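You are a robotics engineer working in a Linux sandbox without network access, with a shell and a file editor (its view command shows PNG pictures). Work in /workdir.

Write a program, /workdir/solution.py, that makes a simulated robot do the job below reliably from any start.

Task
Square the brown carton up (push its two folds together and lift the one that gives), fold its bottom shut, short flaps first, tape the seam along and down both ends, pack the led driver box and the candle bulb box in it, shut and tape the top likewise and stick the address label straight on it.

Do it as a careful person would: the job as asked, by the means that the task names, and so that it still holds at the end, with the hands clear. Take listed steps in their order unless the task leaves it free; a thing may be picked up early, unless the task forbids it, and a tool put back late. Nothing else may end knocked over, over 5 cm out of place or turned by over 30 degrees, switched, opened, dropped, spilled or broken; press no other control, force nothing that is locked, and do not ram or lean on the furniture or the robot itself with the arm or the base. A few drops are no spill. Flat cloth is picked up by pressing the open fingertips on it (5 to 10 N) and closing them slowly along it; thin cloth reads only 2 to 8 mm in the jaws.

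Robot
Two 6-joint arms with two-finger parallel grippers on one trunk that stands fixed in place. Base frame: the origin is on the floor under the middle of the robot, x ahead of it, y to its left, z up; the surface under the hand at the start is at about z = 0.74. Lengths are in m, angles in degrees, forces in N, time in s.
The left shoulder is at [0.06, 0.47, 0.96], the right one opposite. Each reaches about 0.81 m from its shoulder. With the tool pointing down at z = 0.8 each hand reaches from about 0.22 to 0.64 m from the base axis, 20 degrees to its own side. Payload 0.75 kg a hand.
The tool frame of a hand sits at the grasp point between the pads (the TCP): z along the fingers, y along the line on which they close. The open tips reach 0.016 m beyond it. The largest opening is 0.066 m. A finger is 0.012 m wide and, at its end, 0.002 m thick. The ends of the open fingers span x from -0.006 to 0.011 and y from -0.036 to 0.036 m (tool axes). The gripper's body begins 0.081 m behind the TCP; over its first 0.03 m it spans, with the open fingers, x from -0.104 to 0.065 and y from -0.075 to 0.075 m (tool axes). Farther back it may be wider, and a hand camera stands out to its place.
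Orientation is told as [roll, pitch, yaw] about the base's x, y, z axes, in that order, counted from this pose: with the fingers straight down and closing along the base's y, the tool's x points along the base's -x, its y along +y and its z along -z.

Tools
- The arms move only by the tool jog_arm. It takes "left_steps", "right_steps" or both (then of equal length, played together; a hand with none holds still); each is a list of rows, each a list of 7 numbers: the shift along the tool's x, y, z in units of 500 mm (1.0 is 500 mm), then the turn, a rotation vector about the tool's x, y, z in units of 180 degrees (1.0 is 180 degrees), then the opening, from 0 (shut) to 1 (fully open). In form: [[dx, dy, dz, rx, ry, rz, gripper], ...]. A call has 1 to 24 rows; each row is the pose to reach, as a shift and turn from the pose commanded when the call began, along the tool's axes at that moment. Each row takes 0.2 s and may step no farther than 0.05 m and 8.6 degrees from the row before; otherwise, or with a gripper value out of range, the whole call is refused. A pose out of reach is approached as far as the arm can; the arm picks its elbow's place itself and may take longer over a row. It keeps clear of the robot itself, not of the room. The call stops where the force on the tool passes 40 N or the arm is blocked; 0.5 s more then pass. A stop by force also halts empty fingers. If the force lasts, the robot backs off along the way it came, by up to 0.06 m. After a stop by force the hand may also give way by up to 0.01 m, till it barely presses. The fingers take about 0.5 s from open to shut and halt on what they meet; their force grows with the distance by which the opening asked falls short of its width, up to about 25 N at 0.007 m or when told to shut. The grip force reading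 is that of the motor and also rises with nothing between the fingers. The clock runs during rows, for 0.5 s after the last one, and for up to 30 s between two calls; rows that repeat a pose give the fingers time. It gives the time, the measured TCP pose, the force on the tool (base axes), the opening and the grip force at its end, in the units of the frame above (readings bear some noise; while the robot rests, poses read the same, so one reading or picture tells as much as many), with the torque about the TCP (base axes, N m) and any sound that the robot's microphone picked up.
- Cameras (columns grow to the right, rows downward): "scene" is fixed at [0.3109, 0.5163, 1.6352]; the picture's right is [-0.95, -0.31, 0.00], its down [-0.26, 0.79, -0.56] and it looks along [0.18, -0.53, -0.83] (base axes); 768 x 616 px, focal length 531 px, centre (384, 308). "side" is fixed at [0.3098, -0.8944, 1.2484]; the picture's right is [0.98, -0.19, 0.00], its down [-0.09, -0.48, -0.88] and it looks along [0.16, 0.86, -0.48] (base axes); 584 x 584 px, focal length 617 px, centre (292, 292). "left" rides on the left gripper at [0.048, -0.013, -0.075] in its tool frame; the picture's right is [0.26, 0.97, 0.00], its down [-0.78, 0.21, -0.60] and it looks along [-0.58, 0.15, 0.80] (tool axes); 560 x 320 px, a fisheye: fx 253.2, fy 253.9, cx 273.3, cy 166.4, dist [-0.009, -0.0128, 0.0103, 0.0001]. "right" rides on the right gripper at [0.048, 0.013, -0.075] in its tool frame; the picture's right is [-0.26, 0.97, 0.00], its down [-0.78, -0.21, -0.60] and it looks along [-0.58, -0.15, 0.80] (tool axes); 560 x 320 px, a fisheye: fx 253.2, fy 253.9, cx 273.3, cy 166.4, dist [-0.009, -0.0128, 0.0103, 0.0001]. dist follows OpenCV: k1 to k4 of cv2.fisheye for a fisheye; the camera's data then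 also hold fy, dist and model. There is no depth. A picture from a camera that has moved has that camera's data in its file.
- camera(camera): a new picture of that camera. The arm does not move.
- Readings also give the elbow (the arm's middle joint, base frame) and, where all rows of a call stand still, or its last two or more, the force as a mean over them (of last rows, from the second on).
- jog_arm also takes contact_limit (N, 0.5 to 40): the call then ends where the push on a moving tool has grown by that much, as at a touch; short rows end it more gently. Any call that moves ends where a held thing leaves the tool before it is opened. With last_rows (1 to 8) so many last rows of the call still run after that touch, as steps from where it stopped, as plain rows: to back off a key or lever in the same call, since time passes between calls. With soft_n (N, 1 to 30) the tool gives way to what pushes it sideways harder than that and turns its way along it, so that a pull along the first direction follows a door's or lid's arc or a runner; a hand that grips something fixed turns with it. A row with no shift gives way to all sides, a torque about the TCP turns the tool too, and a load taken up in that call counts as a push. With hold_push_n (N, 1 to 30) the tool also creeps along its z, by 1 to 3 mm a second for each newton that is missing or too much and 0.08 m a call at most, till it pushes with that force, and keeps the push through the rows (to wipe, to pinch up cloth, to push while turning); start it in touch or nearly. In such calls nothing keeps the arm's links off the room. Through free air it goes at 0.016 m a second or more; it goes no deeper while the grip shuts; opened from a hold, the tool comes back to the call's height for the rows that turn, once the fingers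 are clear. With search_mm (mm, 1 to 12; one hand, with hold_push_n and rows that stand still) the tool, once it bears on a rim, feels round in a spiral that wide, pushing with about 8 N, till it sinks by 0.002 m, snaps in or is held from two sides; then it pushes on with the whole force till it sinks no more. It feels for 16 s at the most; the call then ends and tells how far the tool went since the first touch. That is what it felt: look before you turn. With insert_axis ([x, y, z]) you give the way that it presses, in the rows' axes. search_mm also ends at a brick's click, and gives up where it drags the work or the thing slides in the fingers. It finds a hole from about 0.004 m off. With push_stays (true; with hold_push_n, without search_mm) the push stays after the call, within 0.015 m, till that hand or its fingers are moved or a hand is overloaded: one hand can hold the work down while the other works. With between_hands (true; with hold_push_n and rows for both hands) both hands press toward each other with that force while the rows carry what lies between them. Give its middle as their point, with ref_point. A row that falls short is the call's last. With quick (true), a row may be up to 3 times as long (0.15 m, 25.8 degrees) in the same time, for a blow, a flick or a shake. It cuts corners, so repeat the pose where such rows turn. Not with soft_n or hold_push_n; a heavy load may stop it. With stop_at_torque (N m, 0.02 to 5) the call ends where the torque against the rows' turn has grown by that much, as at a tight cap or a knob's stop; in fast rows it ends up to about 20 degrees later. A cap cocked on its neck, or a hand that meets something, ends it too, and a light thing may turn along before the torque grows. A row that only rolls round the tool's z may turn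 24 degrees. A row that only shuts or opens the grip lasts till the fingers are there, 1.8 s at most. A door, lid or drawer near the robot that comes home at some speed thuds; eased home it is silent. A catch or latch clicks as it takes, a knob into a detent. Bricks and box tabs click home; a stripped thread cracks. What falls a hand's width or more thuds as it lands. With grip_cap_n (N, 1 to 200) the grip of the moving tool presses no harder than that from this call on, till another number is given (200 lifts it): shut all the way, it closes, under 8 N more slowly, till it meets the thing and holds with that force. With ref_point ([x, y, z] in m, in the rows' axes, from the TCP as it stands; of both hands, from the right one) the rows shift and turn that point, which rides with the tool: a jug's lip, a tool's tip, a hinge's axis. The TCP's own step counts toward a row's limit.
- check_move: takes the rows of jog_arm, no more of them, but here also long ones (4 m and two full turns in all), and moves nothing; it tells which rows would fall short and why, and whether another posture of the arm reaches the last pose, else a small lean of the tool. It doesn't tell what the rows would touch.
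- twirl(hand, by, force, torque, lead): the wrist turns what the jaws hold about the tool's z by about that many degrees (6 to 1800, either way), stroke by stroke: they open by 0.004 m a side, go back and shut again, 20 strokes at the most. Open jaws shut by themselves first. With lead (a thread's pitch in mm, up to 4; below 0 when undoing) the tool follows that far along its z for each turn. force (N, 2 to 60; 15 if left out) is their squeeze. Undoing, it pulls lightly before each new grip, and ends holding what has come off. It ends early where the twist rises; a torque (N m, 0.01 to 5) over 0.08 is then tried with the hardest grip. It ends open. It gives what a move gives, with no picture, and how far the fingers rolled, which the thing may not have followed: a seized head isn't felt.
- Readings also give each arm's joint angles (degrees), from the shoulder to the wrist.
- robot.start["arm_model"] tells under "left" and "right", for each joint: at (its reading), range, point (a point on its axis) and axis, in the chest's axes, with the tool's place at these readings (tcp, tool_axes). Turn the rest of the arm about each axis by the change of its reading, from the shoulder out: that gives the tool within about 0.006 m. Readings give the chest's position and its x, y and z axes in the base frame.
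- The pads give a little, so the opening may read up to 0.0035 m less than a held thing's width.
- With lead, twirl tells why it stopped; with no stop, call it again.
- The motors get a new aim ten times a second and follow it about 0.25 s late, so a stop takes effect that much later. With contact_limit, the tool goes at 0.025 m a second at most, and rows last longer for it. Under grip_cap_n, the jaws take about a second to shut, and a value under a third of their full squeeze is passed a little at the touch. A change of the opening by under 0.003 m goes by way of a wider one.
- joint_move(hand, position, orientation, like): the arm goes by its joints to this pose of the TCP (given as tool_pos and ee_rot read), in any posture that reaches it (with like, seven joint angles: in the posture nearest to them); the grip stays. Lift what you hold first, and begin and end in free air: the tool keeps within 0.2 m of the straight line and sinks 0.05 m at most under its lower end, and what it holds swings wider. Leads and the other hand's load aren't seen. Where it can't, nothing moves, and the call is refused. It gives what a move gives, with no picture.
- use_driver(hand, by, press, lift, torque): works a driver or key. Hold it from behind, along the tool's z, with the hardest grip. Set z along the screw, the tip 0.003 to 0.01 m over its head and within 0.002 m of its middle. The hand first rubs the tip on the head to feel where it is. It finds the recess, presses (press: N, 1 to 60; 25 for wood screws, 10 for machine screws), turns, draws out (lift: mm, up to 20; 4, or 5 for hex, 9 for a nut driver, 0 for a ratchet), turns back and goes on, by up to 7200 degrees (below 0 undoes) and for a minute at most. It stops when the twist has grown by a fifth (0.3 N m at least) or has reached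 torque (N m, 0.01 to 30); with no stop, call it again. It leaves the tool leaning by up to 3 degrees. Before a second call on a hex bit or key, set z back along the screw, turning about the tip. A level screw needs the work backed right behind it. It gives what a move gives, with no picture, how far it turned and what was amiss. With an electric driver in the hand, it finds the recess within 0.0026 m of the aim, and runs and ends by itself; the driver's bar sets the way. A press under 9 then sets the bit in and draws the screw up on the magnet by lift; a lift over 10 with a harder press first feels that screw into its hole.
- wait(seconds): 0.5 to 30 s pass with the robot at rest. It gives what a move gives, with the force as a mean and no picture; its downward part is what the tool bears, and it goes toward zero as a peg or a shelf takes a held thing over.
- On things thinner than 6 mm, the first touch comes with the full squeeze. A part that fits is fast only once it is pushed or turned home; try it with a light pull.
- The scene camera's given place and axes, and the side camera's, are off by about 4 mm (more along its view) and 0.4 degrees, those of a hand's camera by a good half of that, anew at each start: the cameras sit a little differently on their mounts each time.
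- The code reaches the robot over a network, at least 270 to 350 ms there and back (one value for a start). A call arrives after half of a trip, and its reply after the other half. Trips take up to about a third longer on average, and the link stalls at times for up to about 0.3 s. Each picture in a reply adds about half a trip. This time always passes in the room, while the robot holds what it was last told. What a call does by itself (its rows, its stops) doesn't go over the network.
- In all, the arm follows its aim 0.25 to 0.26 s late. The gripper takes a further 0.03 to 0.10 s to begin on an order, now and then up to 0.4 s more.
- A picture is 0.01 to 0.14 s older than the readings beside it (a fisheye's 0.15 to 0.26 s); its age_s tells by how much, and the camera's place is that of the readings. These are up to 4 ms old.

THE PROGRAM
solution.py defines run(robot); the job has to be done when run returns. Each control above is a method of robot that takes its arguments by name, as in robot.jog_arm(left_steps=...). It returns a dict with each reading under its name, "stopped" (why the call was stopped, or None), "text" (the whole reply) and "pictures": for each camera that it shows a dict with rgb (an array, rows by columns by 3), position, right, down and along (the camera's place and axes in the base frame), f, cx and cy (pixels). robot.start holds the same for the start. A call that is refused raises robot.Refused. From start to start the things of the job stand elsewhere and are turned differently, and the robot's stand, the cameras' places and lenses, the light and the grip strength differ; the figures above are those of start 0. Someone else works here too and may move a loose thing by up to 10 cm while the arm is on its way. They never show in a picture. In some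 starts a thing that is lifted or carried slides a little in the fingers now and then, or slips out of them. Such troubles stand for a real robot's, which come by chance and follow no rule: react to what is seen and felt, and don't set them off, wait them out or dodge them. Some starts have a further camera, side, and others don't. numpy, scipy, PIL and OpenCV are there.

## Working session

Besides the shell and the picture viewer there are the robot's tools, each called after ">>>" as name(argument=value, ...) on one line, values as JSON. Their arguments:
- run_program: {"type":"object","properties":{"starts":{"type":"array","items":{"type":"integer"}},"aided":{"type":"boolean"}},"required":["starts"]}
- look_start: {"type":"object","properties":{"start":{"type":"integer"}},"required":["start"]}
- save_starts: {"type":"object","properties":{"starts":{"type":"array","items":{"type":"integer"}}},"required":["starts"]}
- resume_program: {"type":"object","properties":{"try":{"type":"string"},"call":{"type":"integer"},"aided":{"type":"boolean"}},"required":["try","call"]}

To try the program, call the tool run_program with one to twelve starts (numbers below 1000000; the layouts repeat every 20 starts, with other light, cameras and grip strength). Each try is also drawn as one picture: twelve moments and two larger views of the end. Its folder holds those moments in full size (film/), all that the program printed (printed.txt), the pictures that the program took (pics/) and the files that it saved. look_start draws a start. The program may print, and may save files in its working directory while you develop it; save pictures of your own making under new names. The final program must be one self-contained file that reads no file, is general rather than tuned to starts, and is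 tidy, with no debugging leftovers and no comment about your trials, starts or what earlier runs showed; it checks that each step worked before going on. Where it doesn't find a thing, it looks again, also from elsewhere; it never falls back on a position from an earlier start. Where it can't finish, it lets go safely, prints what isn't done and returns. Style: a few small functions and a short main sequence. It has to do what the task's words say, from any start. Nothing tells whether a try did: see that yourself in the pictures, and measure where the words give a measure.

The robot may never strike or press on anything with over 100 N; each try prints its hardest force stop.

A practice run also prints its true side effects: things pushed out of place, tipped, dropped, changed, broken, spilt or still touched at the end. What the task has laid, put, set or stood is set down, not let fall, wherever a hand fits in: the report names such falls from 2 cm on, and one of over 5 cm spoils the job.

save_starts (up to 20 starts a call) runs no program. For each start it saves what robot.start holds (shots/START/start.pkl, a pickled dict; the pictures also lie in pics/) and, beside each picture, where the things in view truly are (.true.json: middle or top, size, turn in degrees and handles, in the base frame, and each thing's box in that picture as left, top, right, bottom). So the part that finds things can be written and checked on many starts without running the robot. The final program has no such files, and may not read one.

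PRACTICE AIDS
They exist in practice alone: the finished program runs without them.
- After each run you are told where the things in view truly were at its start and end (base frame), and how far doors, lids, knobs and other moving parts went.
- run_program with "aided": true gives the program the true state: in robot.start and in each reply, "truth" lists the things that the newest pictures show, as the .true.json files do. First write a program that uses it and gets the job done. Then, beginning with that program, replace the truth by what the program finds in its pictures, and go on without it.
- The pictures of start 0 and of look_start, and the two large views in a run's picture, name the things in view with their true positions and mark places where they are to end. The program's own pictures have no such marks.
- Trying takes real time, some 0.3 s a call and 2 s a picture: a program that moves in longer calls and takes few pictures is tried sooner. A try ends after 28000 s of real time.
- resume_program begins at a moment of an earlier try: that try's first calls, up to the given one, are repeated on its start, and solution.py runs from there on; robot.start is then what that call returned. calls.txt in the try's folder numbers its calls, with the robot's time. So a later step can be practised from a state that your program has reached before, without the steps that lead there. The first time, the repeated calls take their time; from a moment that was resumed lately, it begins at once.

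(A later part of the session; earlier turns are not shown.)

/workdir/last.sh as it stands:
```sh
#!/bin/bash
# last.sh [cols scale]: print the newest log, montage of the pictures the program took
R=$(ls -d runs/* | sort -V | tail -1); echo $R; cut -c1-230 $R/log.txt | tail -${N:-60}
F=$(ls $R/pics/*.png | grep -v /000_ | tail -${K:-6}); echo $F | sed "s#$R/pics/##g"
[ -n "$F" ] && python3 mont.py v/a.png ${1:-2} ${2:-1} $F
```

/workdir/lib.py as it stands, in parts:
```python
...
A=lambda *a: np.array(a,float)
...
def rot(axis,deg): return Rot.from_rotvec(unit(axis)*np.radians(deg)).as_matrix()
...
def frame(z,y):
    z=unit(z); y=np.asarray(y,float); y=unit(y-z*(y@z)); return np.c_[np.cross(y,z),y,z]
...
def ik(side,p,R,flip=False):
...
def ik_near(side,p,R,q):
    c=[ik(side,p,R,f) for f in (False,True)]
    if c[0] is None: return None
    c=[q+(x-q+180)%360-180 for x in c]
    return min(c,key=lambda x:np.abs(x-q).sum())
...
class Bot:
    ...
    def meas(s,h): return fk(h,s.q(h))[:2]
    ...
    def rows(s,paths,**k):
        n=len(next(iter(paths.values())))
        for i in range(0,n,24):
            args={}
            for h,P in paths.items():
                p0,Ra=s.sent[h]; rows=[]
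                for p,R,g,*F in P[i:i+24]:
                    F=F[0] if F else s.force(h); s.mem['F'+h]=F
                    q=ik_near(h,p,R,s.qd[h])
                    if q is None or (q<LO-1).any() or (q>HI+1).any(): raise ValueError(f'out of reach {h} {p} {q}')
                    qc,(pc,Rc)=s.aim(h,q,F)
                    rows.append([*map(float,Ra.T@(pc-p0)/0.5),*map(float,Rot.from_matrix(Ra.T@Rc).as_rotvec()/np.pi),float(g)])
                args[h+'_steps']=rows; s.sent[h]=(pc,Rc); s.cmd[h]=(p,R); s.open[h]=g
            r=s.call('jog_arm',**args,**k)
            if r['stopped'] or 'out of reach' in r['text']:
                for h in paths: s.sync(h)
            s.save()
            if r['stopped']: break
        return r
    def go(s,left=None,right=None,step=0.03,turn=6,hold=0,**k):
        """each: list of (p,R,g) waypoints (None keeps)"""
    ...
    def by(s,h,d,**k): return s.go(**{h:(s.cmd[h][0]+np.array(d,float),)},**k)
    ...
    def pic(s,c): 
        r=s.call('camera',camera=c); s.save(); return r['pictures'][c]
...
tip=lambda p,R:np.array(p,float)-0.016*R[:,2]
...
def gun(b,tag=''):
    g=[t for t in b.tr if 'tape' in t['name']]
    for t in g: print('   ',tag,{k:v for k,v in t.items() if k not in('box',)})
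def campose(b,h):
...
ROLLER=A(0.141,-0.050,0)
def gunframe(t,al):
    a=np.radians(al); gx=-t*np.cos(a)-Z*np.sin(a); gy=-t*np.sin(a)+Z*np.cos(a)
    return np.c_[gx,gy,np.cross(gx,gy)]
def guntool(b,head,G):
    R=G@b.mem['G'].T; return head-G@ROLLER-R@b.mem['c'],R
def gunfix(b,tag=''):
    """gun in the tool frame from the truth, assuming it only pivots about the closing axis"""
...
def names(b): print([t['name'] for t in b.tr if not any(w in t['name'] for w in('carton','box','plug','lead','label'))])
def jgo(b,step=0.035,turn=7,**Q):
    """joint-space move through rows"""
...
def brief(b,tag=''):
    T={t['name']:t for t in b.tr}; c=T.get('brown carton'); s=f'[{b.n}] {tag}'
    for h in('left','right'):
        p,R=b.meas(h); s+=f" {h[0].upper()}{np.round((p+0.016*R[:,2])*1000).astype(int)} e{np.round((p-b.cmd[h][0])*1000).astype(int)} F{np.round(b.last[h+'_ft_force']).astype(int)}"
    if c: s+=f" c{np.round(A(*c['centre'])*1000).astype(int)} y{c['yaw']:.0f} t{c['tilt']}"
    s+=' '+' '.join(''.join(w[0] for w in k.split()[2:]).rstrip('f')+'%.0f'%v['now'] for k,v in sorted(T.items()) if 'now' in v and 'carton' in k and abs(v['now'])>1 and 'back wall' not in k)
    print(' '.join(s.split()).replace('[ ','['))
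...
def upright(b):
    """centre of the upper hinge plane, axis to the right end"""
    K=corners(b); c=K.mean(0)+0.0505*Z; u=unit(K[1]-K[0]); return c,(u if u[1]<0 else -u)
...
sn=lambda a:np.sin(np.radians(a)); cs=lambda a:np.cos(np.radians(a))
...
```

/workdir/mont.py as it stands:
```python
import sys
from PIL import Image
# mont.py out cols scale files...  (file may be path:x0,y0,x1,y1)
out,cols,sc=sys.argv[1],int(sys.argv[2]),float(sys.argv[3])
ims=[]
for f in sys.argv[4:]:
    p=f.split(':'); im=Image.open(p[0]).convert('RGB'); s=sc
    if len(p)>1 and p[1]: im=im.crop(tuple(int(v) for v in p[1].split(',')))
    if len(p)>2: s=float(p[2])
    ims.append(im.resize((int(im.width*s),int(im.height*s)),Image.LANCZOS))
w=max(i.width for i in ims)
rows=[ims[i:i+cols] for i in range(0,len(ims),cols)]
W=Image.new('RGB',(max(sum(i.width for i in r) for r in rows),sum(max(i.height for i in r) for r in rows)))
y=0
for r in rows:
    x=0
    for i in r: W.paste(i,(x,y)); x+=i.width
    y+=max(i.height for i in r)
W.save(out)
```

>>> resume_program(try="038_start10", call=109, aided=true)

```text
start 10: the program ran to its end; ended at 283 s after 13 calls; force stops 0; side effects: order back bottom is still touched; order front bottom is still touched; order gun is still touched; picture: runs/039_start10/film.png
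truly, at the start (base frame, m): brown carton middle [0.378, 0.083, 0.742], turned 9.0 degrees; led driver box middle [0.314, -0.302, 0.76], turned 55.0 degrees; brown carton inside top [0.385, 0.039, 0.813], turned 9.0 degrees; candle bulb box middle [0.453, -0.313, 0.76], turned 69.0 degrees; address label middle [0.622, -0.304, 0.815], turned -84.0 degrees; brown carton left bottom flap middle [0.362, -0.003, 0.748], turned to 0.0 degrees (shut 90.0, open 0.0); brown carton left wall middle [0.348, 0.078, 0.748], turned to 2.0 degrees (shut 90.0, open 0.0); brown carton front bottom flap middle [0.392, -0.002, 0.742], turned to 0.0 degrees (shut 90.0, open 0.0); brown carton left top flap middle [0.335, 0.16, 0.748], turned to 0.0 degrees (shut 90.0, open 0.0); brown carton front top flap middle [0.364, 0.168, 0.742], turned to 0.0 degrees (shut 90.0, open 0.0); label feeder middle [0.648, -0.301, 0.777], turned -84.0 degrees; brown carton back wall middle [0.516, 0.106, 0.751], turned to 178.0 degrees (shut 90.0, open 0.0); brown carton back bottom flap middle [0.53, 0.021, 0.751], turned to 0.0 degrees (shut 90.0, open 0.0); brown carton back top flap middle [0.502, 0.191, 0.751], turned to 0.0 degrees (shut 90.0, open 0.0); brown carton right bottom flap middle [0.559, 0.03, 0.744], turned to -0.0 degrees (shut 90.0, open 0.0); brown carton right top flap middle [0.532, 0.192, 0.744], turned to -0.0 degrees (shut 90.0, open 0.0)
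truly, at the end (base frame, m): brown carton middle [0.429, -0.145, 0.861], turned 1.0 degrees; led driver box middle [0.314, -0.302, 0.76], turned 55.0 degrees; brown carton inside top [0.428, -0.073, 0.906], turned 1.0 degrees; candle bulb box middle [0.453, -0.313, 0.76], turned 69.0 degrees; address label middle [0.622, -0.304, 0.815], turned -84.0 degrees; brown carton left bottom flap middle [0.365, -0.075, 0.905], turned to 95.5 degrees (shut 90.0, open 0.0); brown carton left wall middle [0.329, -0.074, 0.861], turned to 87.6 degrees (shut 90.0, open 0.0); brown carton back bottom flap middle [0.434, -0.037, 0.912], turned to 90.5 degrees (shut 90.0, open 0.0); brown carton front bottom flap middle [0.429, -0.109, 0.912], turned to 90.5 degrees (shut 90.0, open 0.0); blue tape gun middle [0.5, -0.056, 1.152], turned 10.0 degrees; brown carton back wall middle [0.433, -0.001, 0.861], turned to 92.4 degrees (shut 90.0, open 0.0); brown carton right bottom flap middle [0.497, -0.071, 0.904], turned to 96.0 degrees (shut 90.0, open 0.0); brown carton left top flap middle [0.329, -0.074, 0.779], turned to 0.0 degrees (shut 90.0, open 0.0); brown carton back top flap middle [0.433, -0.002, 0.775], turned to 1.6 degrees (shut 90.0, open 0.0); brown carton right wall middle [0.533, -0.072, 0.861], turned to 87.6 degrees (shut 90.0, open 0.0); brown carton front top flap middle [0.429, -0.144, 0.775], turned to 1.6 degrees (shut 90.0, open 0.0)
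truly, parts that move: brown carton left bottom flap turns from 90 (shut) to 0 (open) degrees: 0 at the start, 0 to 95.7 on the way, 95.5 at the end; brown carton left wall turns from 90 (shut) to 0 (open) degrees: 2 at the start, 2 to 88.4 on the way, 87.6 at the end; brown carton front bottom flap turns from 90 (shut) to 0 (open) degrees: 0 at the start, -1.5 to 90.5 on the way, 90.5 at the end; brown carton left top flap turns from 90 (shut) to 0 (open) degrees: 0 at the start, 0 to 0 on the way, 0 at the end; brown carton front top flap turns from 90 (shut) to 0 (open) degrees: 0 at the start, 0 to 1.7 on the way, 1.6 at the end; brown carton back wall turns from 90 (shut) to 0 (open) degrees: 178 at the start, 91.6 to 178 on the way, 92.4 at the end; brown carton back bottom flap turns from 90 (shut) to 0 (open) degrees: 0 at the start, 0 to 90.5 on the way, 90.5 at the end; brown carton back top flap turns from 90 (shut) to 0 (open) degrees: 0 at the start, 0 to 1.7 on the way, 1.6 at the end
```

```bash
cd /workdir && K=1 ./last.sh 1 1
```

```text
runs/039_start10
[  68.3203   40.668    60.9765  -29.8674   56.4056 -121.7493] [ 0.7595 -0.3069  0.5736]
[114] held L[369 -72 916] e[-3 1 -3] F[2 -7 27] R[431 -327 1081] e[1 -3 4] F[2 0 -1] c[429 -145 861] y1 t90 bb90 bt2 fb90 ft2 lb96 lw87 rb96 rw87
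[-2. 16. 97. -1. 37.  2.]
[ -2.  29. 104.  -2.  17.   3.]
[-2. 38. 98. -2. 14.  3.]
  >> 118 right hand out of reach, approached as far as the arm can: row 4 (row 4: the arm can't take that pose from this posture; short by 0.004 m and 1.0 degrees)
0.0218
     gun pivot 43.4 pry -0.0 tcp in gun [-0.0561 -0.0154  0.0127] roller [ 0.5112 -0.0453  1.0032]
[122] above L[369 -72 916] e[-3 1 -3] F[1 -1 26] R[468 -61 1186] e[-17 4 20] F[-9 -7 -11] c[429 -145 861] y1 t90 bb90 bt2 fb90 ft2 lb96 lw88 rb96 rw88
[ 0.5172 -0.073   0.9272]
168_side.png
```

View /workdir/v/a.png

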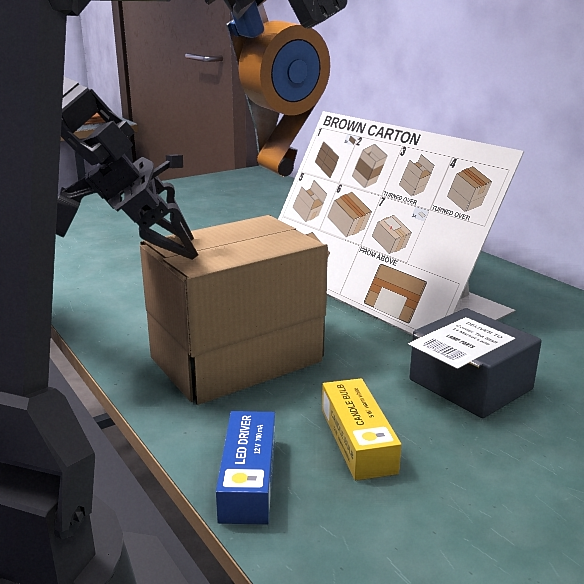

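```bash
cd /workdir && cat >> lib.py <<'E'
def gunto(b,head,t,al,F=0*Z):
    b.mem['at_right']=b.mem['c']+b.mem['G']@ROLLER
    return (*guntool(b,head,gunframe(t,al)),0,F)
E
cat > exp.py <<'E'
def main(robot):
    b=Bot(robot,'/workdir/runs/039_start10/state_122.pkl')
    c,_=upright(b); b.mem['G'],b.mem['c']=gunfix(b)
    b.mem['load_right']=[(1.5*Z,b.mem['c']+b.mem['G']@A(0.03,0,0))]
    t=-X; h=c+0.085*X+(0.0037+0.012)*Z
    b.go(right=gunto(b,h+0.015*Z,t,70),step=0.015); brief(b,'above'); gunfix(b)
    b.go(right=gunto(b,h,t,70),step=0.01); b.go(right=gunto(b,h,t,70,-8*Z),hold=3); brief(b,'pressed'); gunfix(b); b.pic('side')
    for k in (1,2):
        b.go(right=gunto(b,h+0.035*k*t,t,70,-8*Z+2*t),step=0.007); brief(b,'drawn'); gunfix(b); b.pic('side')
    names(b)
E
python3 dry.py
```

```text
 ok
```

>>> resume_program(try="039_start10", call=122, aided=true)

```text
start 10: the program ran to its end; ended at 293 s after 8 calls; force stops 0; side effects: order back bottom is still touched; order front bottom is still touched; order gun is still touched; picture: runs/040_start10/film.png
truly, at the start (base frame, m): brown carton middle [0.378, 0.083, 0.742], turned 9.0 degrees; led driver box middle [0.314, -0.302, 0.76], turned 55.0 degrees; brown carton inside top [0.385, 0.039, 0.813], turned 9.0 degrees; candle bulb box middle [0.453, -0.313, 0.76], turned 69.0 degrees; address label middle [0.622, -0.304, 0.815], turned -84.0 degrees; brown carton left bottom flap middle [0.362, -0.003, 0.748], turned to 0.0 degrees (shut 90.0, open 0.0); brown carton left wall middle [0.348, 0.078, 0.748], turned to 2.0 degrees (shut 90.0, open 0.0); brown carton front bottom flap middle [0.392, -0.002, 0.742], turned to 0.0 degrees (shut 90.0, open 0.0); brown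 carton left top flap middle [0.335, 0.16, 0.748], turned to 0.0 degrees (shut 90.0, open 0.0); brown carton front top flap middle [0.364, 0.168, 0.742], turned to 0.0 degrees (shut 90.0, open 0.0); label feeder middle [0.648, -0.301, 0.777], turned -84.0 degrees; brown carton back wall middle [0.516, 0.106, 0.751], turned to 178.0 degrees (shut 90.0, open 0.0); brown carton back bottom flap middle [0.53, 0.021, 0.751], turned to 0.0 degrees (shut 90.0, open 0.0); brown carton back top flap middle [0.502, 0.191, 0.751], turned to 0.0 degrees (shut 90.0, open 0.0); brown carton right bottom flap middle [0.559, 0.03, 0.744], turned to -0.0 degrees (shut 90.0, open 0.0); brown carton right top flap middle [0.532, 0.192, 0.744], turned to -0.0 degrees (shut 90.0, open 0.0)
truly, at the end (base frame, m): brown carton middle [0.429, -0.145, 0.861], turned 1.0 degrees; led driver box middle [0.314, -0.302, 0.76], turned 55.0 degrees; brown carton inside top [0.428, -0.073, 0.906], turned 1.0 degrees; candle bulb box middle [0.453, -0.313, 0.76], turned 69.0 degrees; address label middle [0.622, -0.304, 0.815], turned -84.0 degrees; brown carton left bottom flap middle [0.365, -0.075, 0.905], turned to 95.5 degrees (shut 90.0, open 0.0); brown carton left wall middle [0.329, -0.074, 0.861], turned to 87.6 degrees (shut 90.0, open 0.0); brown carton back bottom flap middle [0.433, -0.037, 0.912], turned to 90.6 degrees (shut 90.0, open 0.0); brown carton front bottom flap middle [0.429, -0.109, 0.912], turned to 90.5 degrees (shut 90.0, open 0.0); blue tape gun middle [0.431, -0.074, 1.075], turned -5.0 degrees; brown carton back wall middle [0.433, -0.001, 0.861], turned to 92.4 degrees (shut 90.0, open 0.0); brown carton right bottom flap middle [0.497, -0.071, 0.904], turned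 to 96.0 degrees (shut 90.0, open 0.0); brown carton left top flap middle [0.329, -0.074, 0.779], turned to 0.0 degrees (shut 90.0, open 0.0); brown carton back top flap middle [0.433, -0.002, 0.775], turned to 1.6 degrees (shut 90.0, open 0.0); brown carton right wall middle [0.533, -0.072, 0.861], turned to 87.6 degrees (shut 90.0, open 0.0); brown carton front top flap middle [0.429, -0.144, 0.775], turned to 1.4 degrees (shut 90.0, open 0.0)
truly, parts that move: brown carton left bottom flap turns from 90 (shut) to 0 (open) degrees: 0 at the start, 0 to 95.5 on the way, 95.5 at the end; brown carton left wall turns from 90 (shut) to 0 (open) degrees: 2 at the start, 2 to 87.6 on the way, 87.6 at the end; brown carton front bottom flap turns from 90 (shut) to 0 (open) degrees: 0 at the start, 0 to 90.5 on the way, 90.5 at the end; brown carton left top flap turns from 90 (shut) to 0 (open) degrees: 0 at the start, 0 to 0 on the way, 0 at the end; brown carton front top flap turns from 90 (shut) to 0 (open) degrees: 0 at the start, 0 to 1.7 on the way, 1.4 at the end; brown carton back wall turns from 90 (shut) to 0 (open) degrees: 178 at the start, 92.4 to 178 on the way, 92.4 at the end; brown carton back bottom flap turns from 90 (shut) to 0 (open) degrees: 0 at the start, 0 to 90.6 on the way, 90.6 at the end; brown carton back top flap turns from 90 (shut) to 0 (open) degrees: 0 at the start, 0 to 1.6 on the way, 1.6 at the end
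```

```bash
cd /workdir && cat > crop.py <<'E'
import sys,glob,cv2,numpy as np
x0,y0,x1,y1,k,s=*map(int,sys.argv[1:6]),float(sys.argv[6])
R=sorted(glob.glob('runs/*'))[-1]; F=[f for f in sorted(glob.glob(R+'/pics/*'+(sys.argv[7] if len(sys.argv)>7 else '')+'.png')) if '/000_' not in f][-k:]
cv2.imwrite('v/a.png',np.hstack([cv2.resize(cv2.imread(f)[y0:y1,x0:x1],None,fx=s,fy=s,interpolation=cv2.INTER_CUBIC) for f in F]))
E
K=1 ./last.sh 1 1; python3 crop.py 160 80 360 300 3 2
```

```text
runs/040_start10
     gun pivot 43.3 pry -0.0 tcp in gun [-0.0557 -0.0152  0.0131] roller [ 0.5112 -0.0452  1.0032]
[123] above L[369 -72 916] e[-3 1 -3] F[0 -1 25] R[475 -72 1136] e[-11 3 8] F[13 8 1] c[429 -145 861] y1 t90 bb90 bt2 fb90 ft2 lb96 lw88 rb96
     gun pivot 43.6 pry 0.1 tcp in gun [-0.0556 -0.0154  0.0131] roller [ 0.5139 -0.074   0.9516]
[125] pressed L[369 -72 916] e[-3 1 -3] F[0 -1 25] R[472 -76 1112] e[-14 0 -1] F[3 1 -2] c[429 -145 861] y1 t90 bb90 bt2 fb90 ft2 lb96 lw88 rb96
     gun pivot 43.3 pry -0.4 tcp in gun [-0.0559 -0.0153  0.0123] roller [ 0.5055 -0.0814  0.9265]
  >> 127 heard: rip
[127] drawn L[369 -72 916] e[-3 1 -3] F[0 -1 25] R[436 -74 1111] e[-15 2 -1] F[7 5 6] c[429 -145 861] y1 t90 bb91 bt2 fb90 ft2 lb96 lw88 rb96
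     gun pivot 43.9 pry -0.3 tcp in gun [-0.0563 -0.0151  0.0128] roller [ 0.4695 -0.0812  0.9256]
  >> 129 heard: rip
[129] drawn L[369 -72 916] e[-3 1 -3] F[0 -1 25] R[401 -74 1111] e[-14 1 -2] F[7 4 5] c[429 -145 861] y1 t90 bb91 bt2 fb90 ft2 lb96 lw88 rb96
     gun pivot 43.8 pry 0.3 tcp in gun [-0.0563 -0.0149  0.0127] roller [ 0.4367 -0.0799  0.9256]
['blue tape gun']
178_side.png
```

View /workdir/v/a.png

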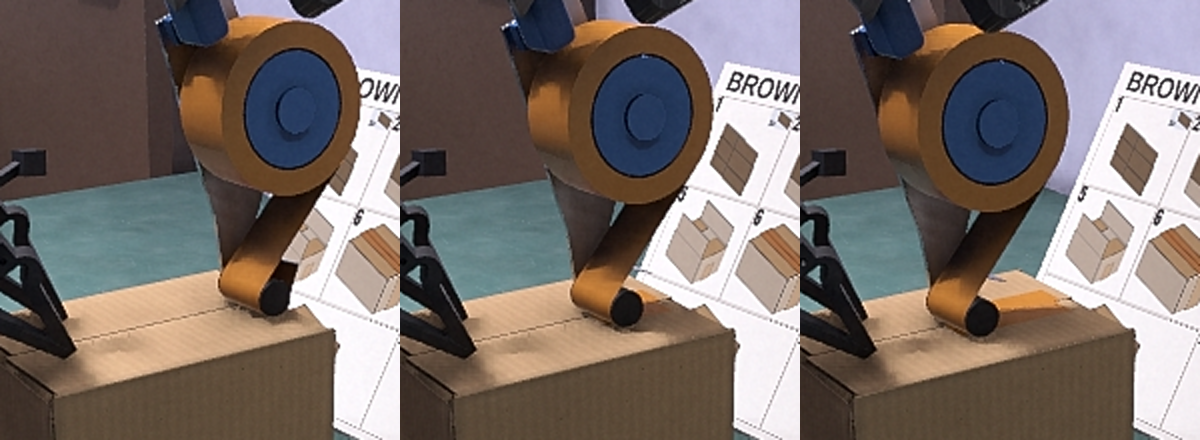

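```bash
cd /workdir && cat > an6.py <<'E'
from lib import *
G=rot(Y,-44)@np.c_[Z,Y,-X]; cc=G@A(0.056,0.015,-0.013)
def stroke(c,t):
    P=[(c-0.116*t-0.025*Z,80),(c-0.116*t,80),(c-0.10*t+0.012*Z,76),(c-0.05*t+0.012*Z,72),(c+0.012*Z,60),(c+0.05*t+0.012*Z,48),(c+0.10*t+0.012*Z,38),(c+0.116*t,36),(c+0.116*t-0.035*Z,36),(c+0.116*t-0.07*Z,36),(c+0.12*t-0.07*Z,55)]
    q=None; out=[]
    for h,al in P:
        Gw=gunframe(t,al); R=Gw@G.T; p=h-Gw@ROLLER-R@cc
        q=ik('right',p,R) if q is None else ik_near('right',p,R,q)
        if q is None: return None
        out.append((*q,np.linalg.norm(p-0.2*R[:,2]-A(.06,-.47,.96))))
    return np.array(out)
for be in (0,15,30,45,60):
  for cx in (0.36,0.40,0.44):
    s=''
    for cy in (-0.02,-0.06,-0.10,-0.14,-0.18):
        O=[stroke(A(cx,cy,z),rot(Z,be)@-X) for z in (0.915,0.848)]
        if any(o is None for o in O): s+='      ----       |'; continue
        o=np.vstack(O); s+=' %3d %3d %3d %3d |'%(o[:,6].max()*1000,o[:,6].min()*1000,o[:,4].min(),np.abs(o[:,[3,5]]).max())
    print(be,cx,s)
E
python3 an6.py
```

```text
0 0.36  574 309  21 254 | 554 271  20 258 | 537 234  20 261 | 522 197  19 262 | 510 162  19 263 |
0 0.4  602 303  16 257 | 583 264  15 261 | 567 225  13 263 | 552 186  11 265 | 541 149   7 265 |
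0 0.44       ----       |      ----       | 598 223   6 267 | 584 184 -42 239 | 573 146 -42 304 |
15 0.36       ----       | 594 174 -40 305 | 575 136 -41 293 | 560 100 -41 281 | 546  69 -45 267 |
15 0.4       ----       |      ----       |      ----       | 591 101 -32 255 | 578  69 -21 123 |
15 0.44       ----       |      ----       |      ----       |      ----       |      ----       |
30 0.36       ----       |      ----       |      ----       | 595  72  52  95 | 580  76  65  88 |
30 0.4       ----       |      ----       |      ----       |      ----       |      ----       |
30 0.44       ----       |      ----       |      ----       |      ----       |      ----       |
45 0.36       ----       |      ----       |      ----       |      ----       |      ----       |
45 0.4       ----       |      ----       |      ----       |      ----       |      ----       |
45 0.44       ----       |      ----       |      ----       |      ----       |      ----       |
60 0.36       ----       |      ----       |      ----       |      ----       |      ----       |
60 0.4       ----       |      ----       |      ----       |      ----       |      ----       |
60 0.44       ----       |      ----       |      ----       |      ----       |      ----       |
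```

```bash
cd /workdir && cat > an6.py <<'E'
from lib import *
G=rot(Y,-44)@np.c_[Z,Y,-X]; cc=G@A(0.056,0.015,-0.013)
def stroke(c,t,flip):
    P=[(c-0.116*t-0.025*Z,80),(c-0.116*t,80),(c-0.10*t+0.012*Z,76),(c-0.05*t+0.012*Z,72),(c+0.012*Z,60),(c+0.05*t+0.012*Z,48),(c+0.10*t+0.012*Z,38),(c+0.116*t,36),(c+0.116*t-0.035*Z,36),(c+0.116*t-0.07*Z,36),(c+0.12*t-0.07*Z,55)]
    P=[(a[0]+(b[0]-a[0])*k,a[1]+(b[1]-a[1])*k) for a,b in zip(P,P[1:]) for k in (0,.33,.67)]
    q=None; out=[]
    for h,al in P:
        Gw=gunframe(t,al); R=Gw@G.T; p=h-Gw@ROLLER-R@cc
        q=ik('right',p,R,flip) if q is None else ik_near('right',p,R,q)
        if q is None: return None
        out.append((*q,np.linalg.norm(p-0.2*R[:,2]-A(.06,-.47,.96))))
    return np.array(out)
if __name__=='__main__':
 print(stroke(A(0.40,-0.06,0.915),-X,True)[::3].round())
 for be in (0,-15,-30,-45):
  for cx in (0.40,0.44,0.48):
    s=''
    for cy in (-0.02,-0.06,-0.10,-0.14,-0.18):
        O=[stroke(A(cx,cy,z),rot(Z,be)@-X,True) for z in (0.915,0.848)]
        if any(o is None for o in O): s+='      ----       |'; continue
        o=np.vstack(O); s+=' %3d %3d %3d %3d |'%(o[:,6].max()*1000,o[:,6].min()*1000,-o[:,4].max(),np.abs(o[:,[3,5]]).max())
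    print(be,cx,s)
E
python3 an6.py
```

```text
[[  31.   31.   50. -145.  -69.  -67.    1.]
 [  31.   33.   42. -147.  -75.  -63.    1.]
 [  33.   23.   56. -148.  -67.  -66.    1.]
 [  39.   10.   77. -151.  -55.  -67.    1.]
 [  52.   -6.  101. -166.  -35.  -58.    0.]
 [  71.  -15.  117. -213.  -25.  -13.    0.]
 [  92.  -16.  125. -252.  -38.   27.    0.]
 [  97.  -14.  128. -259.  -42.   36.    0.]
 [  97.  -10.  132. -267.  -41.   47.    0.]
 [  97.   -6.  135. -276.  -42.   59.    0.]]
0 0.4  602 303  15 290 | 583 264  13 292 | 567 225  12 292 | 552 186  11 292 | 541 149  11 290 |
0 0.44       ----       |      ----       | 598 223   7 304 | 584 184   7 308 | 573 146   6 316 |
0 0.48       ----       |      ----       |      ----       |      ----       |      ----       |
-15 0.4  563 397  27 267 | 544 358  24 269 | 528 320  22 271 | 514 282  20 272 | 503 245  19 272 |
-15 0.44  591 398  26 271 | 573 360  23 274 | 558 321  20 277 | 545 282  18 279 | 535 244  16 281 |
-15 0.48       ----       | 604 363  21 279 | 589 323  18 283 | 577 284  15 287 | 567 244  13 290 |
-30 0.4  539 465  34 252 | 509 432  32 254 | 492 400  30 256 | 478 368  28 258 | 467 331  27 259 |
-30 0.44  556 478  35 254 | 537 445  32 257 | 521 409  29 260 | 508 371  27 262 | 497 332  25 264 |
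-30 0.48  584 491  36 256 | 566 453  32 259 | 551 414  29 263 | 538 376  26 266 | 528 338  23 269 |
-45 0.4       ----       | 594 432  28 176 | 557 411  27 247 | 519 393  26 248 | 482 373  28 250 |
-45 0.44       ----       | 594 460  30 179 | 556 441  29 249 | 518 419  29 251 | 481 392  30 252 |
-45 0.48       ----       | 596 490  33 247 | 558 467  32 250 | 521 440  31 252 | 494 412  31 255 |
```

```bash
cd /workdir && cat > an7.py <<'E'
from lib import *
G=rot(Y,-44)@np.c_[Z,Y,-X]; cc=G@A(0.056,0.015,-0.013)
def Q(c,t,s,al,dz=0.012):
    Gw=gunframe(t,al); R=Gw@G.T; p=c+s*t+dz*Z-Gw@ROLLER-R@cc
    return ik('right',p,R),np.linalg.norm(p-0.2*R[:,2]-A(.06,-.47,.96))
for be in (0,8,15):
  for cx,cy in ((0.38,-0.06),(0.38,-0.1),(0.41,-0.06),(0.41,-0.1),(0.41,-0.14),(0.44,-0.12)):
    s=''
    for z in (0.915,0.848):
        c=A(cx,cy,z); t=rot(Z,be)@-X; best=min(((Q(c,t,a,al)[0] if Q(c,t,a,al)[0] is not None else A(0,0,0,0,99,0))[4],a,al) for a in np.arange(-0.1,0.12,0.01) for al in range(20,90,2))
        e=Q(c,t,0.116,36,-0.07)
        s+=' | q4 %.0f s %.2f al %d  start d %.3f end d %.3f q0 %.0f'%(*best,Q(c,t,-0.116,80,0)[1],e[1],e[0][0])
    print(be,cx,cy,s)
E
python3 an7.py
```

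```text
0 0.38 -0.06  | q4 8 s -0.10 al 36  start d 0.569 end d 0.287 q0 101 | q4 1 s -0.10 al 42  start d 0.537 end d 0.267 q0 101
0 0.38 -0.1  | q4 4 s -0.10 al 36  start d 0.552 end d 0.251 q0 103 | q4 1 s -0.06 al 44  start d 0.519 end d 0.229 q0 103
0 0.41 -0.06  | q4 4 s -0.10 al 34  start d 0.591 end d 0.283 q0 95 | q4 0 s -0.08 al 42  start d 0.560 end d 0.263 q0 95
0 0.41 -0.1  | q4 0 s -0.10 al 34  start d 0.575 end d 0.247 q0 96 | q4 1 s -0.03 al 44  start d 0.543 end d 0.224 q0 96
0 0.41 -0.14  | q4 1 s -0.07 al 34  start d 0.561 end d 0.212 q0 97 | q4 1 s -0.02 al 42  start d 0.528 end d 0.185 q0 97
0 0.44 -0.12  | q4 1 s -0.05 al 34  start d 0.591 end d 0.229 q0 87 | q4 1 s 0.01 al 44  start d 0.560 end d 0.204 q0 87
8 0.38 -0.06  | q4 0 s -0.07 al 34  start d 0.590 end d 0.238 q0 97 | q4 1 s -0.00 al 44  start d 0.560 end d 0.215 q0 97
8 0.38 -0.1  | q4 1 s -0.04 al 34  start d 0.573 end d 0.204 q0 99 | q4 1 s 0.01 al 42  start d 0.541 end d 0.176 q0 99
8 0.41 -0.06  | q4 1 s -0.04 al 34  start d 0.613 end d 0.237 q0 89 | q4 1 s 0.03 al 44  start d 0.583 end d 0.213 q0 89
8 0.41 -0.1  | q4 1 s -0.01 al 34  start d 0.596 end d 0.203 q0 89 | q4 1 s 0.04 al 42  start d 0.565 end d 0.174 q0 89
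8 0.41 -0.14  | q4 1 s 0.01 al 32  start d 0.581 end d 0.171 q0 88 | q4 1 s 0.05 al 40  start d 0.550 end d 0.136 q0 88
8 0.44 -0.12  | q4 0 s 0.03 al 32  start d 0.612 end d 0.190 q0 77 | q4 2 s 0.08 al 42  start d 0.583 end d 0.159 q0 77
15 0.38 -0.06  | q4 2 s 0.01 al 34  start d 0.609 end d 0.202 q0 90 | q4 1 s 0.06 al 42  start d 0.579 end d 0.174 q0 90
15 0.38 -0.1  | q4 2 s 0.02 al 30  start d 0.591 end d 0.171 q0 90 | q4 0 s 0.07 al 40  start d 0.560 end d 0.135 q0 90
15 0.41 -0.06  | q4 1 s 0.04 al 32  start d 0.631 end d 0.204 q0 80 | q4 1 s 0.10 al 42  start d 0.603 end d 0.176 q0 80
15 0.41 -0.1  | q4 1 s 0.05 al 30  start d 0.614 end d 0.173 q0 76 | q4 1 s 0.10 al 40  start d 0.585 end d 0.139 q0 76
15 0.41 -0.14  | q4 2 s 0.06 al 26  start d 0.599 end d 0.147 q0 71 | q4 2 s 0.10 al 36  start d 0.569 end d 0.104 q0 71
15 0.44 -0.12  | q4 1 s 0.09 al 28  start d 0.630 end d 0.168 q0 60 | q4 7 s 0.11 al 36  start d 0.602 end d 0.132 q0 60
```

```bash
cd /workdir && cat >> lib.py <<'E'
def trim(b,h,mask=1):
    e=(b.meas(h)[0]-b.cmd[h][0])*mask; b.sent[h]=(b.sent[h][0]+e,b.sent[h][1])
def crossing(b,head,t):
    f=lambda x:ik('right',*gunto(b,head,rot(Z,x[1])@t,x[0])[:2])[4]
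    from scipy.optimize import minimize
    al,ps=minimize(f,[38,0],method='Nelder-Mead',options=dict(initial_simplex=[[38,0],[44,0],[38,6]])).x; t2=rot(Z,ps)@t; print('cross',al,ps)
    b.go(right=gunto(b,head,t2,al+12),turn=5)
    jgo(b,turn=4,right=ik('right',*gunto(b,head,t2,al-8)[:2],True)); print(b.q('right'),b.qd['right'])
E
sed -i "s/if r\['stopped'\] or 'out of reach' in r\['text'\]:/if r['stopped']:/" lib.py
cat > exp.py <<'E'
def main(robot):
    b=Bot(robot,'/workdir/runs/040_start10/state_130.pkl')
    c,_=upright(b); t=-X; top=c+0.0157*Z; trim(b,'right',X)
    b.go(right=gunto(b,top,t,70,-6*Z)); brief(b,'trim')
    b.go(left=[(None,None,None,0*Z),(b.cmd['left'][0]+A(0,0.02,0.04),)],step=0.01); brief(b,'left up')
    R=frame(-Y,-X)@rot(Y,-40); R=R if R[2,0]>0 else frame(-Y,X)@rot(Y,-40); p=c+0.055*Y+0.008*Z
    b.by('left',0.1*Y); jgo(b,left=ik('left',tip(p+A(0,0.04,0.04),R),R)); b.go(left=[(tip(p+0.01*Z,R),R,1),(tip(p,R),R,1,-18*Z)],step=0.01); brief(b,'left on')
    b.go(right=gunto(b,top,t,70)); crossing(b,top,t); brief(b,'crossed'); gunfix(b)
    b.go(right=gunto(b,top,t,32,-7*Z),turn=4); b.pic('side')
    b.go(right=gunto(b,top+0.1*t,t,32,-7*Z+2*t),step=0.01); brief(b,'edge'); gunfix(b)
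    E=c+0.1037*t+0.0037*Z; n=lambda a:Z*cs(a)+t*sn(a)
    b.go(right=[gunto(b,E+0.012*n(a),t,32,-5*n(a)+2*n(a+90)) for a in (30,60,90)]+[gunto(b,E+0.012*t-0.065*Z,t,32,-5*t-2*Z)],step=0.008); brief(b,'down'); gunfix(b); b.pic('side')
    for al in (45,55,65):
        b.go(right=gunto(b,E+0.012*t-0.065*Z,t,al,-5*t),turn=3); brief(b,f'al{al}')
    b.pic('side')
    b.go(right=gunto(b,E+0.06*t-0.065*Z,t,55),step=0.01); brief(b,'away'); b.pic('side')
E
python3 dry.py v | grep -v '^\[[0-9]*\] '
```

```text
cross 33.35912571641212 9.107480440305526
[ 59.76   -15.863  136.9927  16.3833 -15.165   92.6051] [ 62.7858 -16.2229 138.3556  27.4892 -15.5102  83.7206]
     gun pivot 52.2 pry -44.9 tcp in gun [-0.1245 -0.08    0.0337] roller [ 0.4367 -0.0815  0.9257]
     gun pivot 46.0 pry -31.2 tcp in gun [-0.1783 -0.1636  0.0276] roller [ 0.4368 -0.0747  0.9255]
     gun pivot 43.8 pry -38.1 tcp in gun [-0.1605 -0.1967  0.0235] roller [ 0.4367 -0.0765  0.9255]
 0, in <module>
    try: exec(src,globals()); main(Fake()); err='ok'
                              ~~~~^^^^^^^^
  File "<string>", line 14, in main
  File "/workdir/lib.py", line 130, in go
    return s.rows(out,**k)
           ~~~~~~^^^^^^^^^
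  File "/workdir/lib.py", line 107, in rows
    if q is None or (q<LO-1).any() or (q>HI+1).any(): raise ValueError(f'out of reach {h} {p} {q}')
                                                      ^^^^^^^^^^^^^^^^^^^^^^^^^^^^^^^^^^^^^^^^^^^^^
ValueError: out of reach right [ 0.2552 -0.0861  1.0402] [ 62.5755 -12.3177 121.1233 182.7829 -21.4209 -40.643 ]
```

```bash
cd /workdir && sed -i 's/for al in (45,55,65)/for al in (42,48,54)/; s/E+0.06\*t-0.065\*Z,t,55/E+0.05*t-0.065*Z,t,50/' exp.py && python3 dry.py
```

```text
 ok
```

>>> resume_program(try="040_start10", call=130, aided=true)

```text
start 10: the program ran to its end; ended at 335 s after 20 calls; force stops 0; side effects: order back bottom is still touched; order gun is still touched; picture: runs/041_start10/film.png
truly, at the start (base frame, m): brown carton middle [0.378, 0.083, 0.742], turned 9.0 degrees; led driver box middle [0.314, -0.302, 0.76], turned 55.0 degrees; brown carton inside top [0.385, 0.039, 0.813], turned 9.0 degrees; candle bulb box middle [0.453, -0.313, 0.76], turned 69.0 degrees; address label middle [0.622, -0.304, 0.815], turned -84.0 degrees; brown carton left bottom flap middle [0.362, -0.003, 0.748], turned to 0.0 degrees (shut 90.0, open 0.0); brown carton left wall middle [0.348, 0.078, 0.748], turned to 2.0 degrees (shut 90.0, open 0.0); brown carton front bottom flap middle [0.392, -0.002, 0.742], turned to 0.0 degrees (shut 90.0, open 0.0); brown carton left top flap middle [0.335, 0.16, 0.748], turned to 0.0 degrees (shut 90.0, open 0.0); brown carton front top flap middle [0.364, 0.168, 0.742], turned to 0.0 degrees (shut 90.0, open 0.0); label feeder middle [0.648, -0.301, 0.777], turned -84.0 degrees; brown carton back wall middle [0.516, 0.106, 0.751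], turned to 178.0 degrees (shut 90.0, open 0.0); brown carton back bottom flap middle [0.53, 0.021, 0.751], turned to 0.0 degrees (shut 90.0, open 0.0); brown carton back top flap middle [0.502, 0.191, 0.751], turned to 0.0 degrees (shut 90.0, open 0.0); brown carton right bottom flap middle [0.559, 0.03, 0.744], turned to -0.0 degrees (shut 90.0, open 0.0); brown carton right top flap middle [0.532, 0.192, 0.744], turned to -0.0 degrees (shut 90.0, open 0.0)
truly, at the end (base frame, m): brown carton middle [0.429, -0.145, 0.861], turned 1.0 degrees; led driver box middle [0.314, -0.302, 0.76], turned 55.0 degrees; brown carton inside top [0.428, -0.073, 0.906], turned 1.0 degrees; candle bulb box middle [0.453, -0.313, 0.76], turned 69.0 degrees; address label middle [0.622, -0.304, 0.815], turned -84.0 degrees; brown carton back bottom flap middle [0.434, -0.037, 0.912], turned to 90.5 degrees (shut 90.0, open 0.0); brown carton back wall middle [0.433, -0.001, 0.861], turned to 92.4 degrees (shut 90.0, open 0.0); blue tape gun middle [0.251, -0.077, 1.021], turned -9.0 degrees; brown carton right bottom flap middle [0.497, -0.071, 0.904], turned to 96.0 degrees (shut 90.0, open 0.0); brown carton left bottom flap middle [0.365, -0.075, 0.905], turned to 95.5 degrees (shut 90.0, open 0.0); brown carton front bottom flap middle [0.429, -0.109, 0.912], turned to 90.4 degrees (shut 90.0, open 0.0); brown carton right wall middle [0.533, -0.072, 0.861], turned to 87.6 degrees (shut 90.0, open 0.0); brown carton left wall middle [0.329, -0.074, 0.861], turned to 87.6 degrees (shut 90.0, open 0.0); brown carton back top flap middle [0.433, -0.002, 0.775], turned to 1.4 degrees (shut 90.0, open 0.0); brown carton right top flap middle [0.533, -0.072, 0.779], turned to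 -0.0 degrees (shut 90.0, open 0.0); brown carton left top flap middle [0.329, -0.074, 0.779], turned to 0.0 degrees (shut 90.0, open 0.0)
truly, parts that move: brown carton left bottom flap turns from 90 (shut) to 0 (open) degrees: 0 at the start, 0 to 95.5 on the way, 95.5 at the end; brown carton left wall turns from 90 (shut) to 0 (open) degrees: 2 at the start, 2 to 87.6 on the way, 87.6 at the end; brown carton front bottom flap turns from 90 (shut) to 0 (open) degrees: 0 at the start, 0 to 90.5 on the way, 90.4 at the end; brown carton left top flap turns from 90 (shut) to 0 (open) degrees: 0 at the start, 0 to 0 on the way, 0 at the end; brown carton front top flap turns from 90 (shut) to 0 (open) degrees: 0 at the start, 0 to 1.6 on the way, 1.6 at the end; brown carton back wall turns from 90 (shut) to 0 (open) degrees: 178 at the start, 92.4 to 178 on the way, 92.4 at the end; brown carton back bottom flap turns from 90 (shut) to 0 (open) degrees: 0 at the start, 0 to 90.6 on the way, 90.5 at the end; brown carton back top flap turns from 90 (shut) to 0 (open) degrees: 0 at the start, 0 to 1.6 on the way, 1.4 at the end
```

```bash
cd /workdir && K=1 ./last.sh 1 1; python3 crop.py 30 100 350 400 4 1.2
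```

```text
runs/041_start10
[131] trim L[369 -72 916] e[-3 1 -3] F[0 0 25] R[404 -74 1111] e[4 1 -2] F[7 6 4] c[429 -145 861] y1 t90 bb91 bt2 fb90 ft1 lb96 lw88 rb96 rw88
[132] left up L[371 -52 958] e[-1 1 -2] F[6 -13 -1] R[404 -74 1111] e[3 1 -2] F[6 5 3] c[429 -145 861] y1 t90 bb90 bt2 fb90 ft2 lb96 lw88 rb96 rw88
[136] left on L[430 -18 917] e[-1 0 -3] F[0 1 27] R[404 -75 1111] e[3 0 -1] F[2 2 -2] c[429 -145 861] y1 t90 bb90 bt1 fb90 lb96 lw88 rb96 rw88
cross 33.35912571641212 9.107480440305526
[ 61.7445 -14.4977 137.606   23.65   -16.7885  85.15  ] [ 62.7858 -16.2229 138.3556  27.4892 -15.5102  83.7206]
[139] crossed L[430 -18 917] e[-1 0 -2] F[-1 2 27] R[289 -96 1036] e[9 3 -2] F[5 8 -6] c[429 -145 861] y1 t90 bb90 bt1 fb90 lb96 lw88 rb96 rw88
     gun pivot 43.0 pry -0.1 tcp in gun [-0.0553 -0.0162  0.0124] roller [ 0.4432 -0.0706  0.9319]
  >> 142 heard: rip, rip
[142] edge L[430 -18 917] e[-1 0 -3] F[0 1 27] R[195 -73 1042] e[3 2 -13] F[2 5 1] c[429 -145 861] y1 t90 bb90 bt1 fb90 lb96 lw88 rb96 rw88
     gun pivot 43.2 pry 3.9 tcp in gun [-0.0575 -0.0185  0.0099] roller [ 0.3466 -0.0748  0.9252]
  >> 143 heard: rip
[143] down L[430 -18 917] e[-1 0 -3] F[0 1 28] R[201 -75 984] e[24 0 5] F[0 2 6] c[429 -145 861] y1 t90 bb90 bt2 fb90 lb96 lw88 rb96 rw88
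     gun pivot 45.7 pry 15.2 tcp in gun [-0.0518 -0.0294  0.0103] roller [ 0.3827 -0.0871  0.9267]
[145] al42 L[430 -18 917] e[-1 0 -3] F[0 2 27] R[226 -76 1012] e[24 0 11] F[-1 0 -3] c[429 -145 861] y1 t90 bb90 bt1 fb90 lb96 lw88 rb96 rw88
[146] al48 L[430 -18 917] e[-1 0 -3] F[-1 1 28] R[243 -76 1027] e[25 -1 15] F[0 0 0] c[429 -145 861] y1 t90 bb90 bt1 fb90 lb96 lw88 rb96 rw88
[147] al54 L[430 -18 917] e[-1 0 -3] F[-1 0 26] R[257 -74 1039] e[21 1 18] F[0 0 1] c[429 -145 861] y1 t90 bb90 bt1 fb90 lb96 lw88 rb96 rw88
[149] away L[430 -18 917] e[-1 0 -3] F[0 0 28] R[199 -72 1022] e[14 3 7] F[2 6 4] c[429 -145 861] y1 t90 bb90 bt1 fb90 lb96 lw88 rb96 rw88
202_side.png
```

View /workdir/v/a.png

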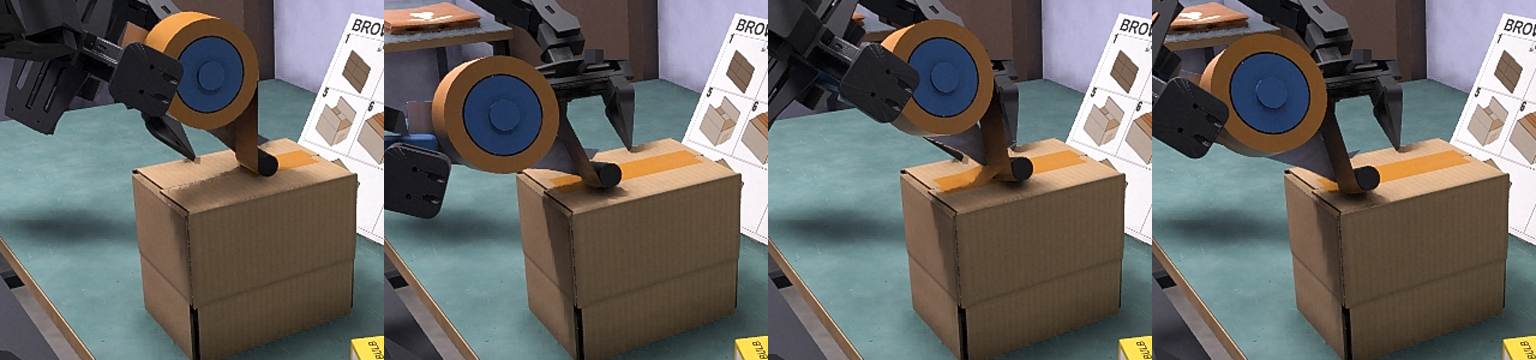

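```bash
cd /workdir && cat > exp.py <<'E'
def main(robot):
    b=Bot(robot,'/workdir/runs/041_start10/state_139.pkl')
    c,_=upright(b); t=-X; top=c+0.0157*Z
    b.go(right=gunto(b,top,t,32,-3*Z),turn=4)
    b.go(right=[gunto(b,top+0.08*t,t,32,-3*Z+2*t),gunto(b,top+0.105*t,t,32,2*t),gunto(b,top+0.135*t,t,32,2*t)],step=0.01); brief(b,'past'); gunfix(b); b.pic('side')
    E=c+0.1037*t+0.0037*Z
    b.go(right=[gunto(b,E+0.03*t-0.02*Z,t,28),gunto(b,E+0.012*t-0.03*Z,t,28),gunto(b,E+0.012*t-0.035*Z,t,28,-4*t),gunto(b,E+0.012*t-0.065*Z,t,28,-4*t-2*Z)],step=0.008); brief(b,'down'); gunfix(b); b.pic('side')
    for al in (36,42,48,54):
        b.go(right=gunto(b,E+0.012*t-0.065*Z,t,al,-4*t-1*Z),turn=3); brief(b,f'al{al}'); gunfix(b)
    b.pic('side')
    b.go(right=gunto(b,E+0.05*t-0.065*Z,t,50),step=0.01); brief(b,'away'); b.pic('side')
E
python3 dry.py; sed -i 's/ {k:v for k,v in t.items()/ {k:v for k,v in t.items()/' lib.py
```

```text
 ok
```

>>> resume_program(try="041_start10", call=139, aided=true)

```text
start 10: the program ran to its end; ended at 337 s after 12 calls; force stops 0; side effects: order back bottom is still touched; order gun is still touched; picture: runs/042_start10/film.png
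truly, at the start (base frame, m): brown carton middle [0.378, 0.083, 0.742], turned 9.0 degrees; led driver box middle [0.314, -0.302, 0.76], turned 55.0 degrees; brown carton inside top [0.385, 0.039, 0.813], turned 9.0 degrees; candle bulb box middle [0.453, -0.313, 0.76], turned 69.0 degrees; address label middle [0.622, -0.304, 0.815], turned -84.0 degrees; brown carton left bottom flap middle [0.362, -0.003, 0.748], turned to 0.0 degrees (shut 90.0, open 0.0); brown carton left wall middle [0.348, 0.078, 0.748], turned to 2.0 degrees (shut 90.0, open 0.0); brown carton front bottom flap middle [0.392, -0.002, 0.742], turned to 0.0 degrees (shut 90.0, open 0.0); brown carton left top flap middle [0.335, 0.16, 0.748], turned to 0.0 degrees (shut 90.0, open 0.0); brown carton front top flap middle [0.364, 0.168, 0.742], turned to 0.0 degrees (shut 90.0, open 0.0); label feeder middle [0.648, -0.301, 0.777], turned -84.0 degrees; brown carton back wall middle [0.516, 0.106, 0.751], turned to 178.0 degrees (shut 90.0, open 0.0); brown carton back bottom flap middle [0.53, 0.021, 0.751], turned to 0.0 degrees (shut 90.0, open 0.0); brown carton back top flap middle [0.502, 0.191, 0.751], turned to 0.0 degrees (shut 90.0, open 0.0); brown carton right bottom flap middle [0.559, 0.03, 0.744], turned to -0.0 degrees (shut 90.0, open 0.0); brown carton right top flap middle [0.532, 0.192, 0.744], turned to -0.0 degrees (shut 90.0, open 0.0)
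truly, at the end (base frame, m): brown carton middle [0.429, -0.145, 0.861], turned 1.0 degrees; led driver box middle [0.314, -0.302, 0.76], turned 55.0 degrees; brown carton inside top [0.429, -0.073, 0.906], turned 1.0 degrees; candle bulb box middle [0.453, -0.313, 0.76], turned 69.0 degrees; address label middle [0.622, -0.304, 0.815], turned -84.0 degrees; brown carton back bottom flap middle [0.434, -0.037, 0.912], turned to 90.5 degrees (shut 90.0, open 0.0); brown carton back wall middle [0.433, -0.001, 0.861], turned to 92.3 degrees (shut 90.0, open 0.0); blue tape gun middle [0.236, -0.076, 0.977], turned -3.0 degrees; brown carton left bottom flap middle [0.365, -0.075, 0.905], turned to 95.5 degrees (shut 90.0, open 0.0); brown carton front bottom flap middle [0.429, -0.109, 0.912], turned to 90.2 degrees (shut 90.0, open 0.0); brown carton left wall middle [0.329, -0.074, 0.861], turned to 87.7 degrees (shut 90.0, open 0.0); brown carton back top flap middle [0.433, -0.002, 0.775], turned to 1.5 degrees (shut 90.0, open 0.0); brown carton right top flap middle [0.533, -0.072, 0.779], turned to -0.0 degrees (shut 90.0, open 0.0); brown carton left top flap middle [0.329, -0.074, 0.779], turned to 0.0 degrees (shut 90.0, open 0.0); brown carton front top flap middle [0.429, -0.144, 0.775], turned to 1.4 degrees (shut 90.0, open 0.0); carton leaflet middle [0.76, 0.011, 0.873], turned -84.0 degrees
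truly, parts that move: brown carton left bottom flap turns from 90 (shut) to 0 (open) degrees: 0 at the start, 0 to 95.5 on the way, 95.5 at the end; brown carton left wall turns from 90 (shut) to 0 (open) degrees: 2 at the start, 2 to 87.7 on the way, 87.7 at the end; brown carton front bottom flap turns from 90 (shut) to 0 (open) degrees: 0 at the start, 0 to 90.5 on the way, 90.2 at the end; brown carton left top flap turns from 90 (shut) to 0 (open) degrees: 0 at the start, 0 to 0 on the way, 0 at the end; brown carton front top flap turns from 90 (shut) to 0 (open) degrees: 0 at the start, 0 to 1.6 on the way, 1.4 at the end; brown carton back wall turns from 90 (shut) to 0 (open) degrees: 178 at the start, 92.3 to 178 on the way, 92.3 at the end; brown carton back bottom flap turns from 90 (shut) to 0 (open) degrees: 0 at the start, 0 to 90.6 on the way, 90.5 at the end; brown carton back top flap turns from 90 (shut) to 0 (open) degrees: 0 at the start, 0 to 1.6 on the way, 1.5 at the end
```

```bash
cd /workdir && K=1 ./last.sh 1 1 | sed -E 's/L\[[^R]*R/R/; s/ c\[.*//'; python3 crop.py 30 150 300 400 4 1.4
```

```text
runs/042_start10
  >> 141 heard: snap
[141] past R[161 -71 1048] e[3 5 -7] F[2 -7 -5]
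     gun pivot 44.1 pry -0.1 tcp in gun [-0.058  -0.0144  0.0102] roller [ 0.3028 -0.0726  0.9203]
[143] down R[181 -74 962] e[12 1 -6] F[-5 0 0]
     gun pivot 46.4 pry -9.2 tcp in gun [-0.0609 -0.0069  0.0092] roller [ 0.3131 -0.0869  0.8231]
[145] al36 R[201 -74 983] e[14 1 -5] F[-4 1 -10]
     gun pivot 46.2 pry -9.1 tcp in gun [-0.0617 -0.0068  0.01  ] roller [ 0.3142 -0.0855  0.827 ]
[146] al42 R[210 -70 1000] e[9 5 -1] F[-5 3 -7]
     gun pivot 45.9 pry -9.3 tcp in gun [-0.0613 -0.0059  0.0091] roller [ 0.31   -0.0807  0.8348]
[147] al48 R[221 -68 1012] e[4 7 1] F[-8 1 -5]
     gun pivot 46.2 pry -9.6 tcp in gun [-0.0615 -0.0054  0.0097] roller [ 0.3031 -0.0782  0.8376]
[148] al54 R[235 -65 1025] e[0 9 4] F[-7 1 -3]
     gun pivot 45.8 pry -9.0 tcp in gun [-0.061  -0.0058  0.01  ] roller [ 0.299  -0.0714  0.8431]
[150] away R[196 -72 1009] e[11 3 -6] F[3 8 -4]
204_side.png
```

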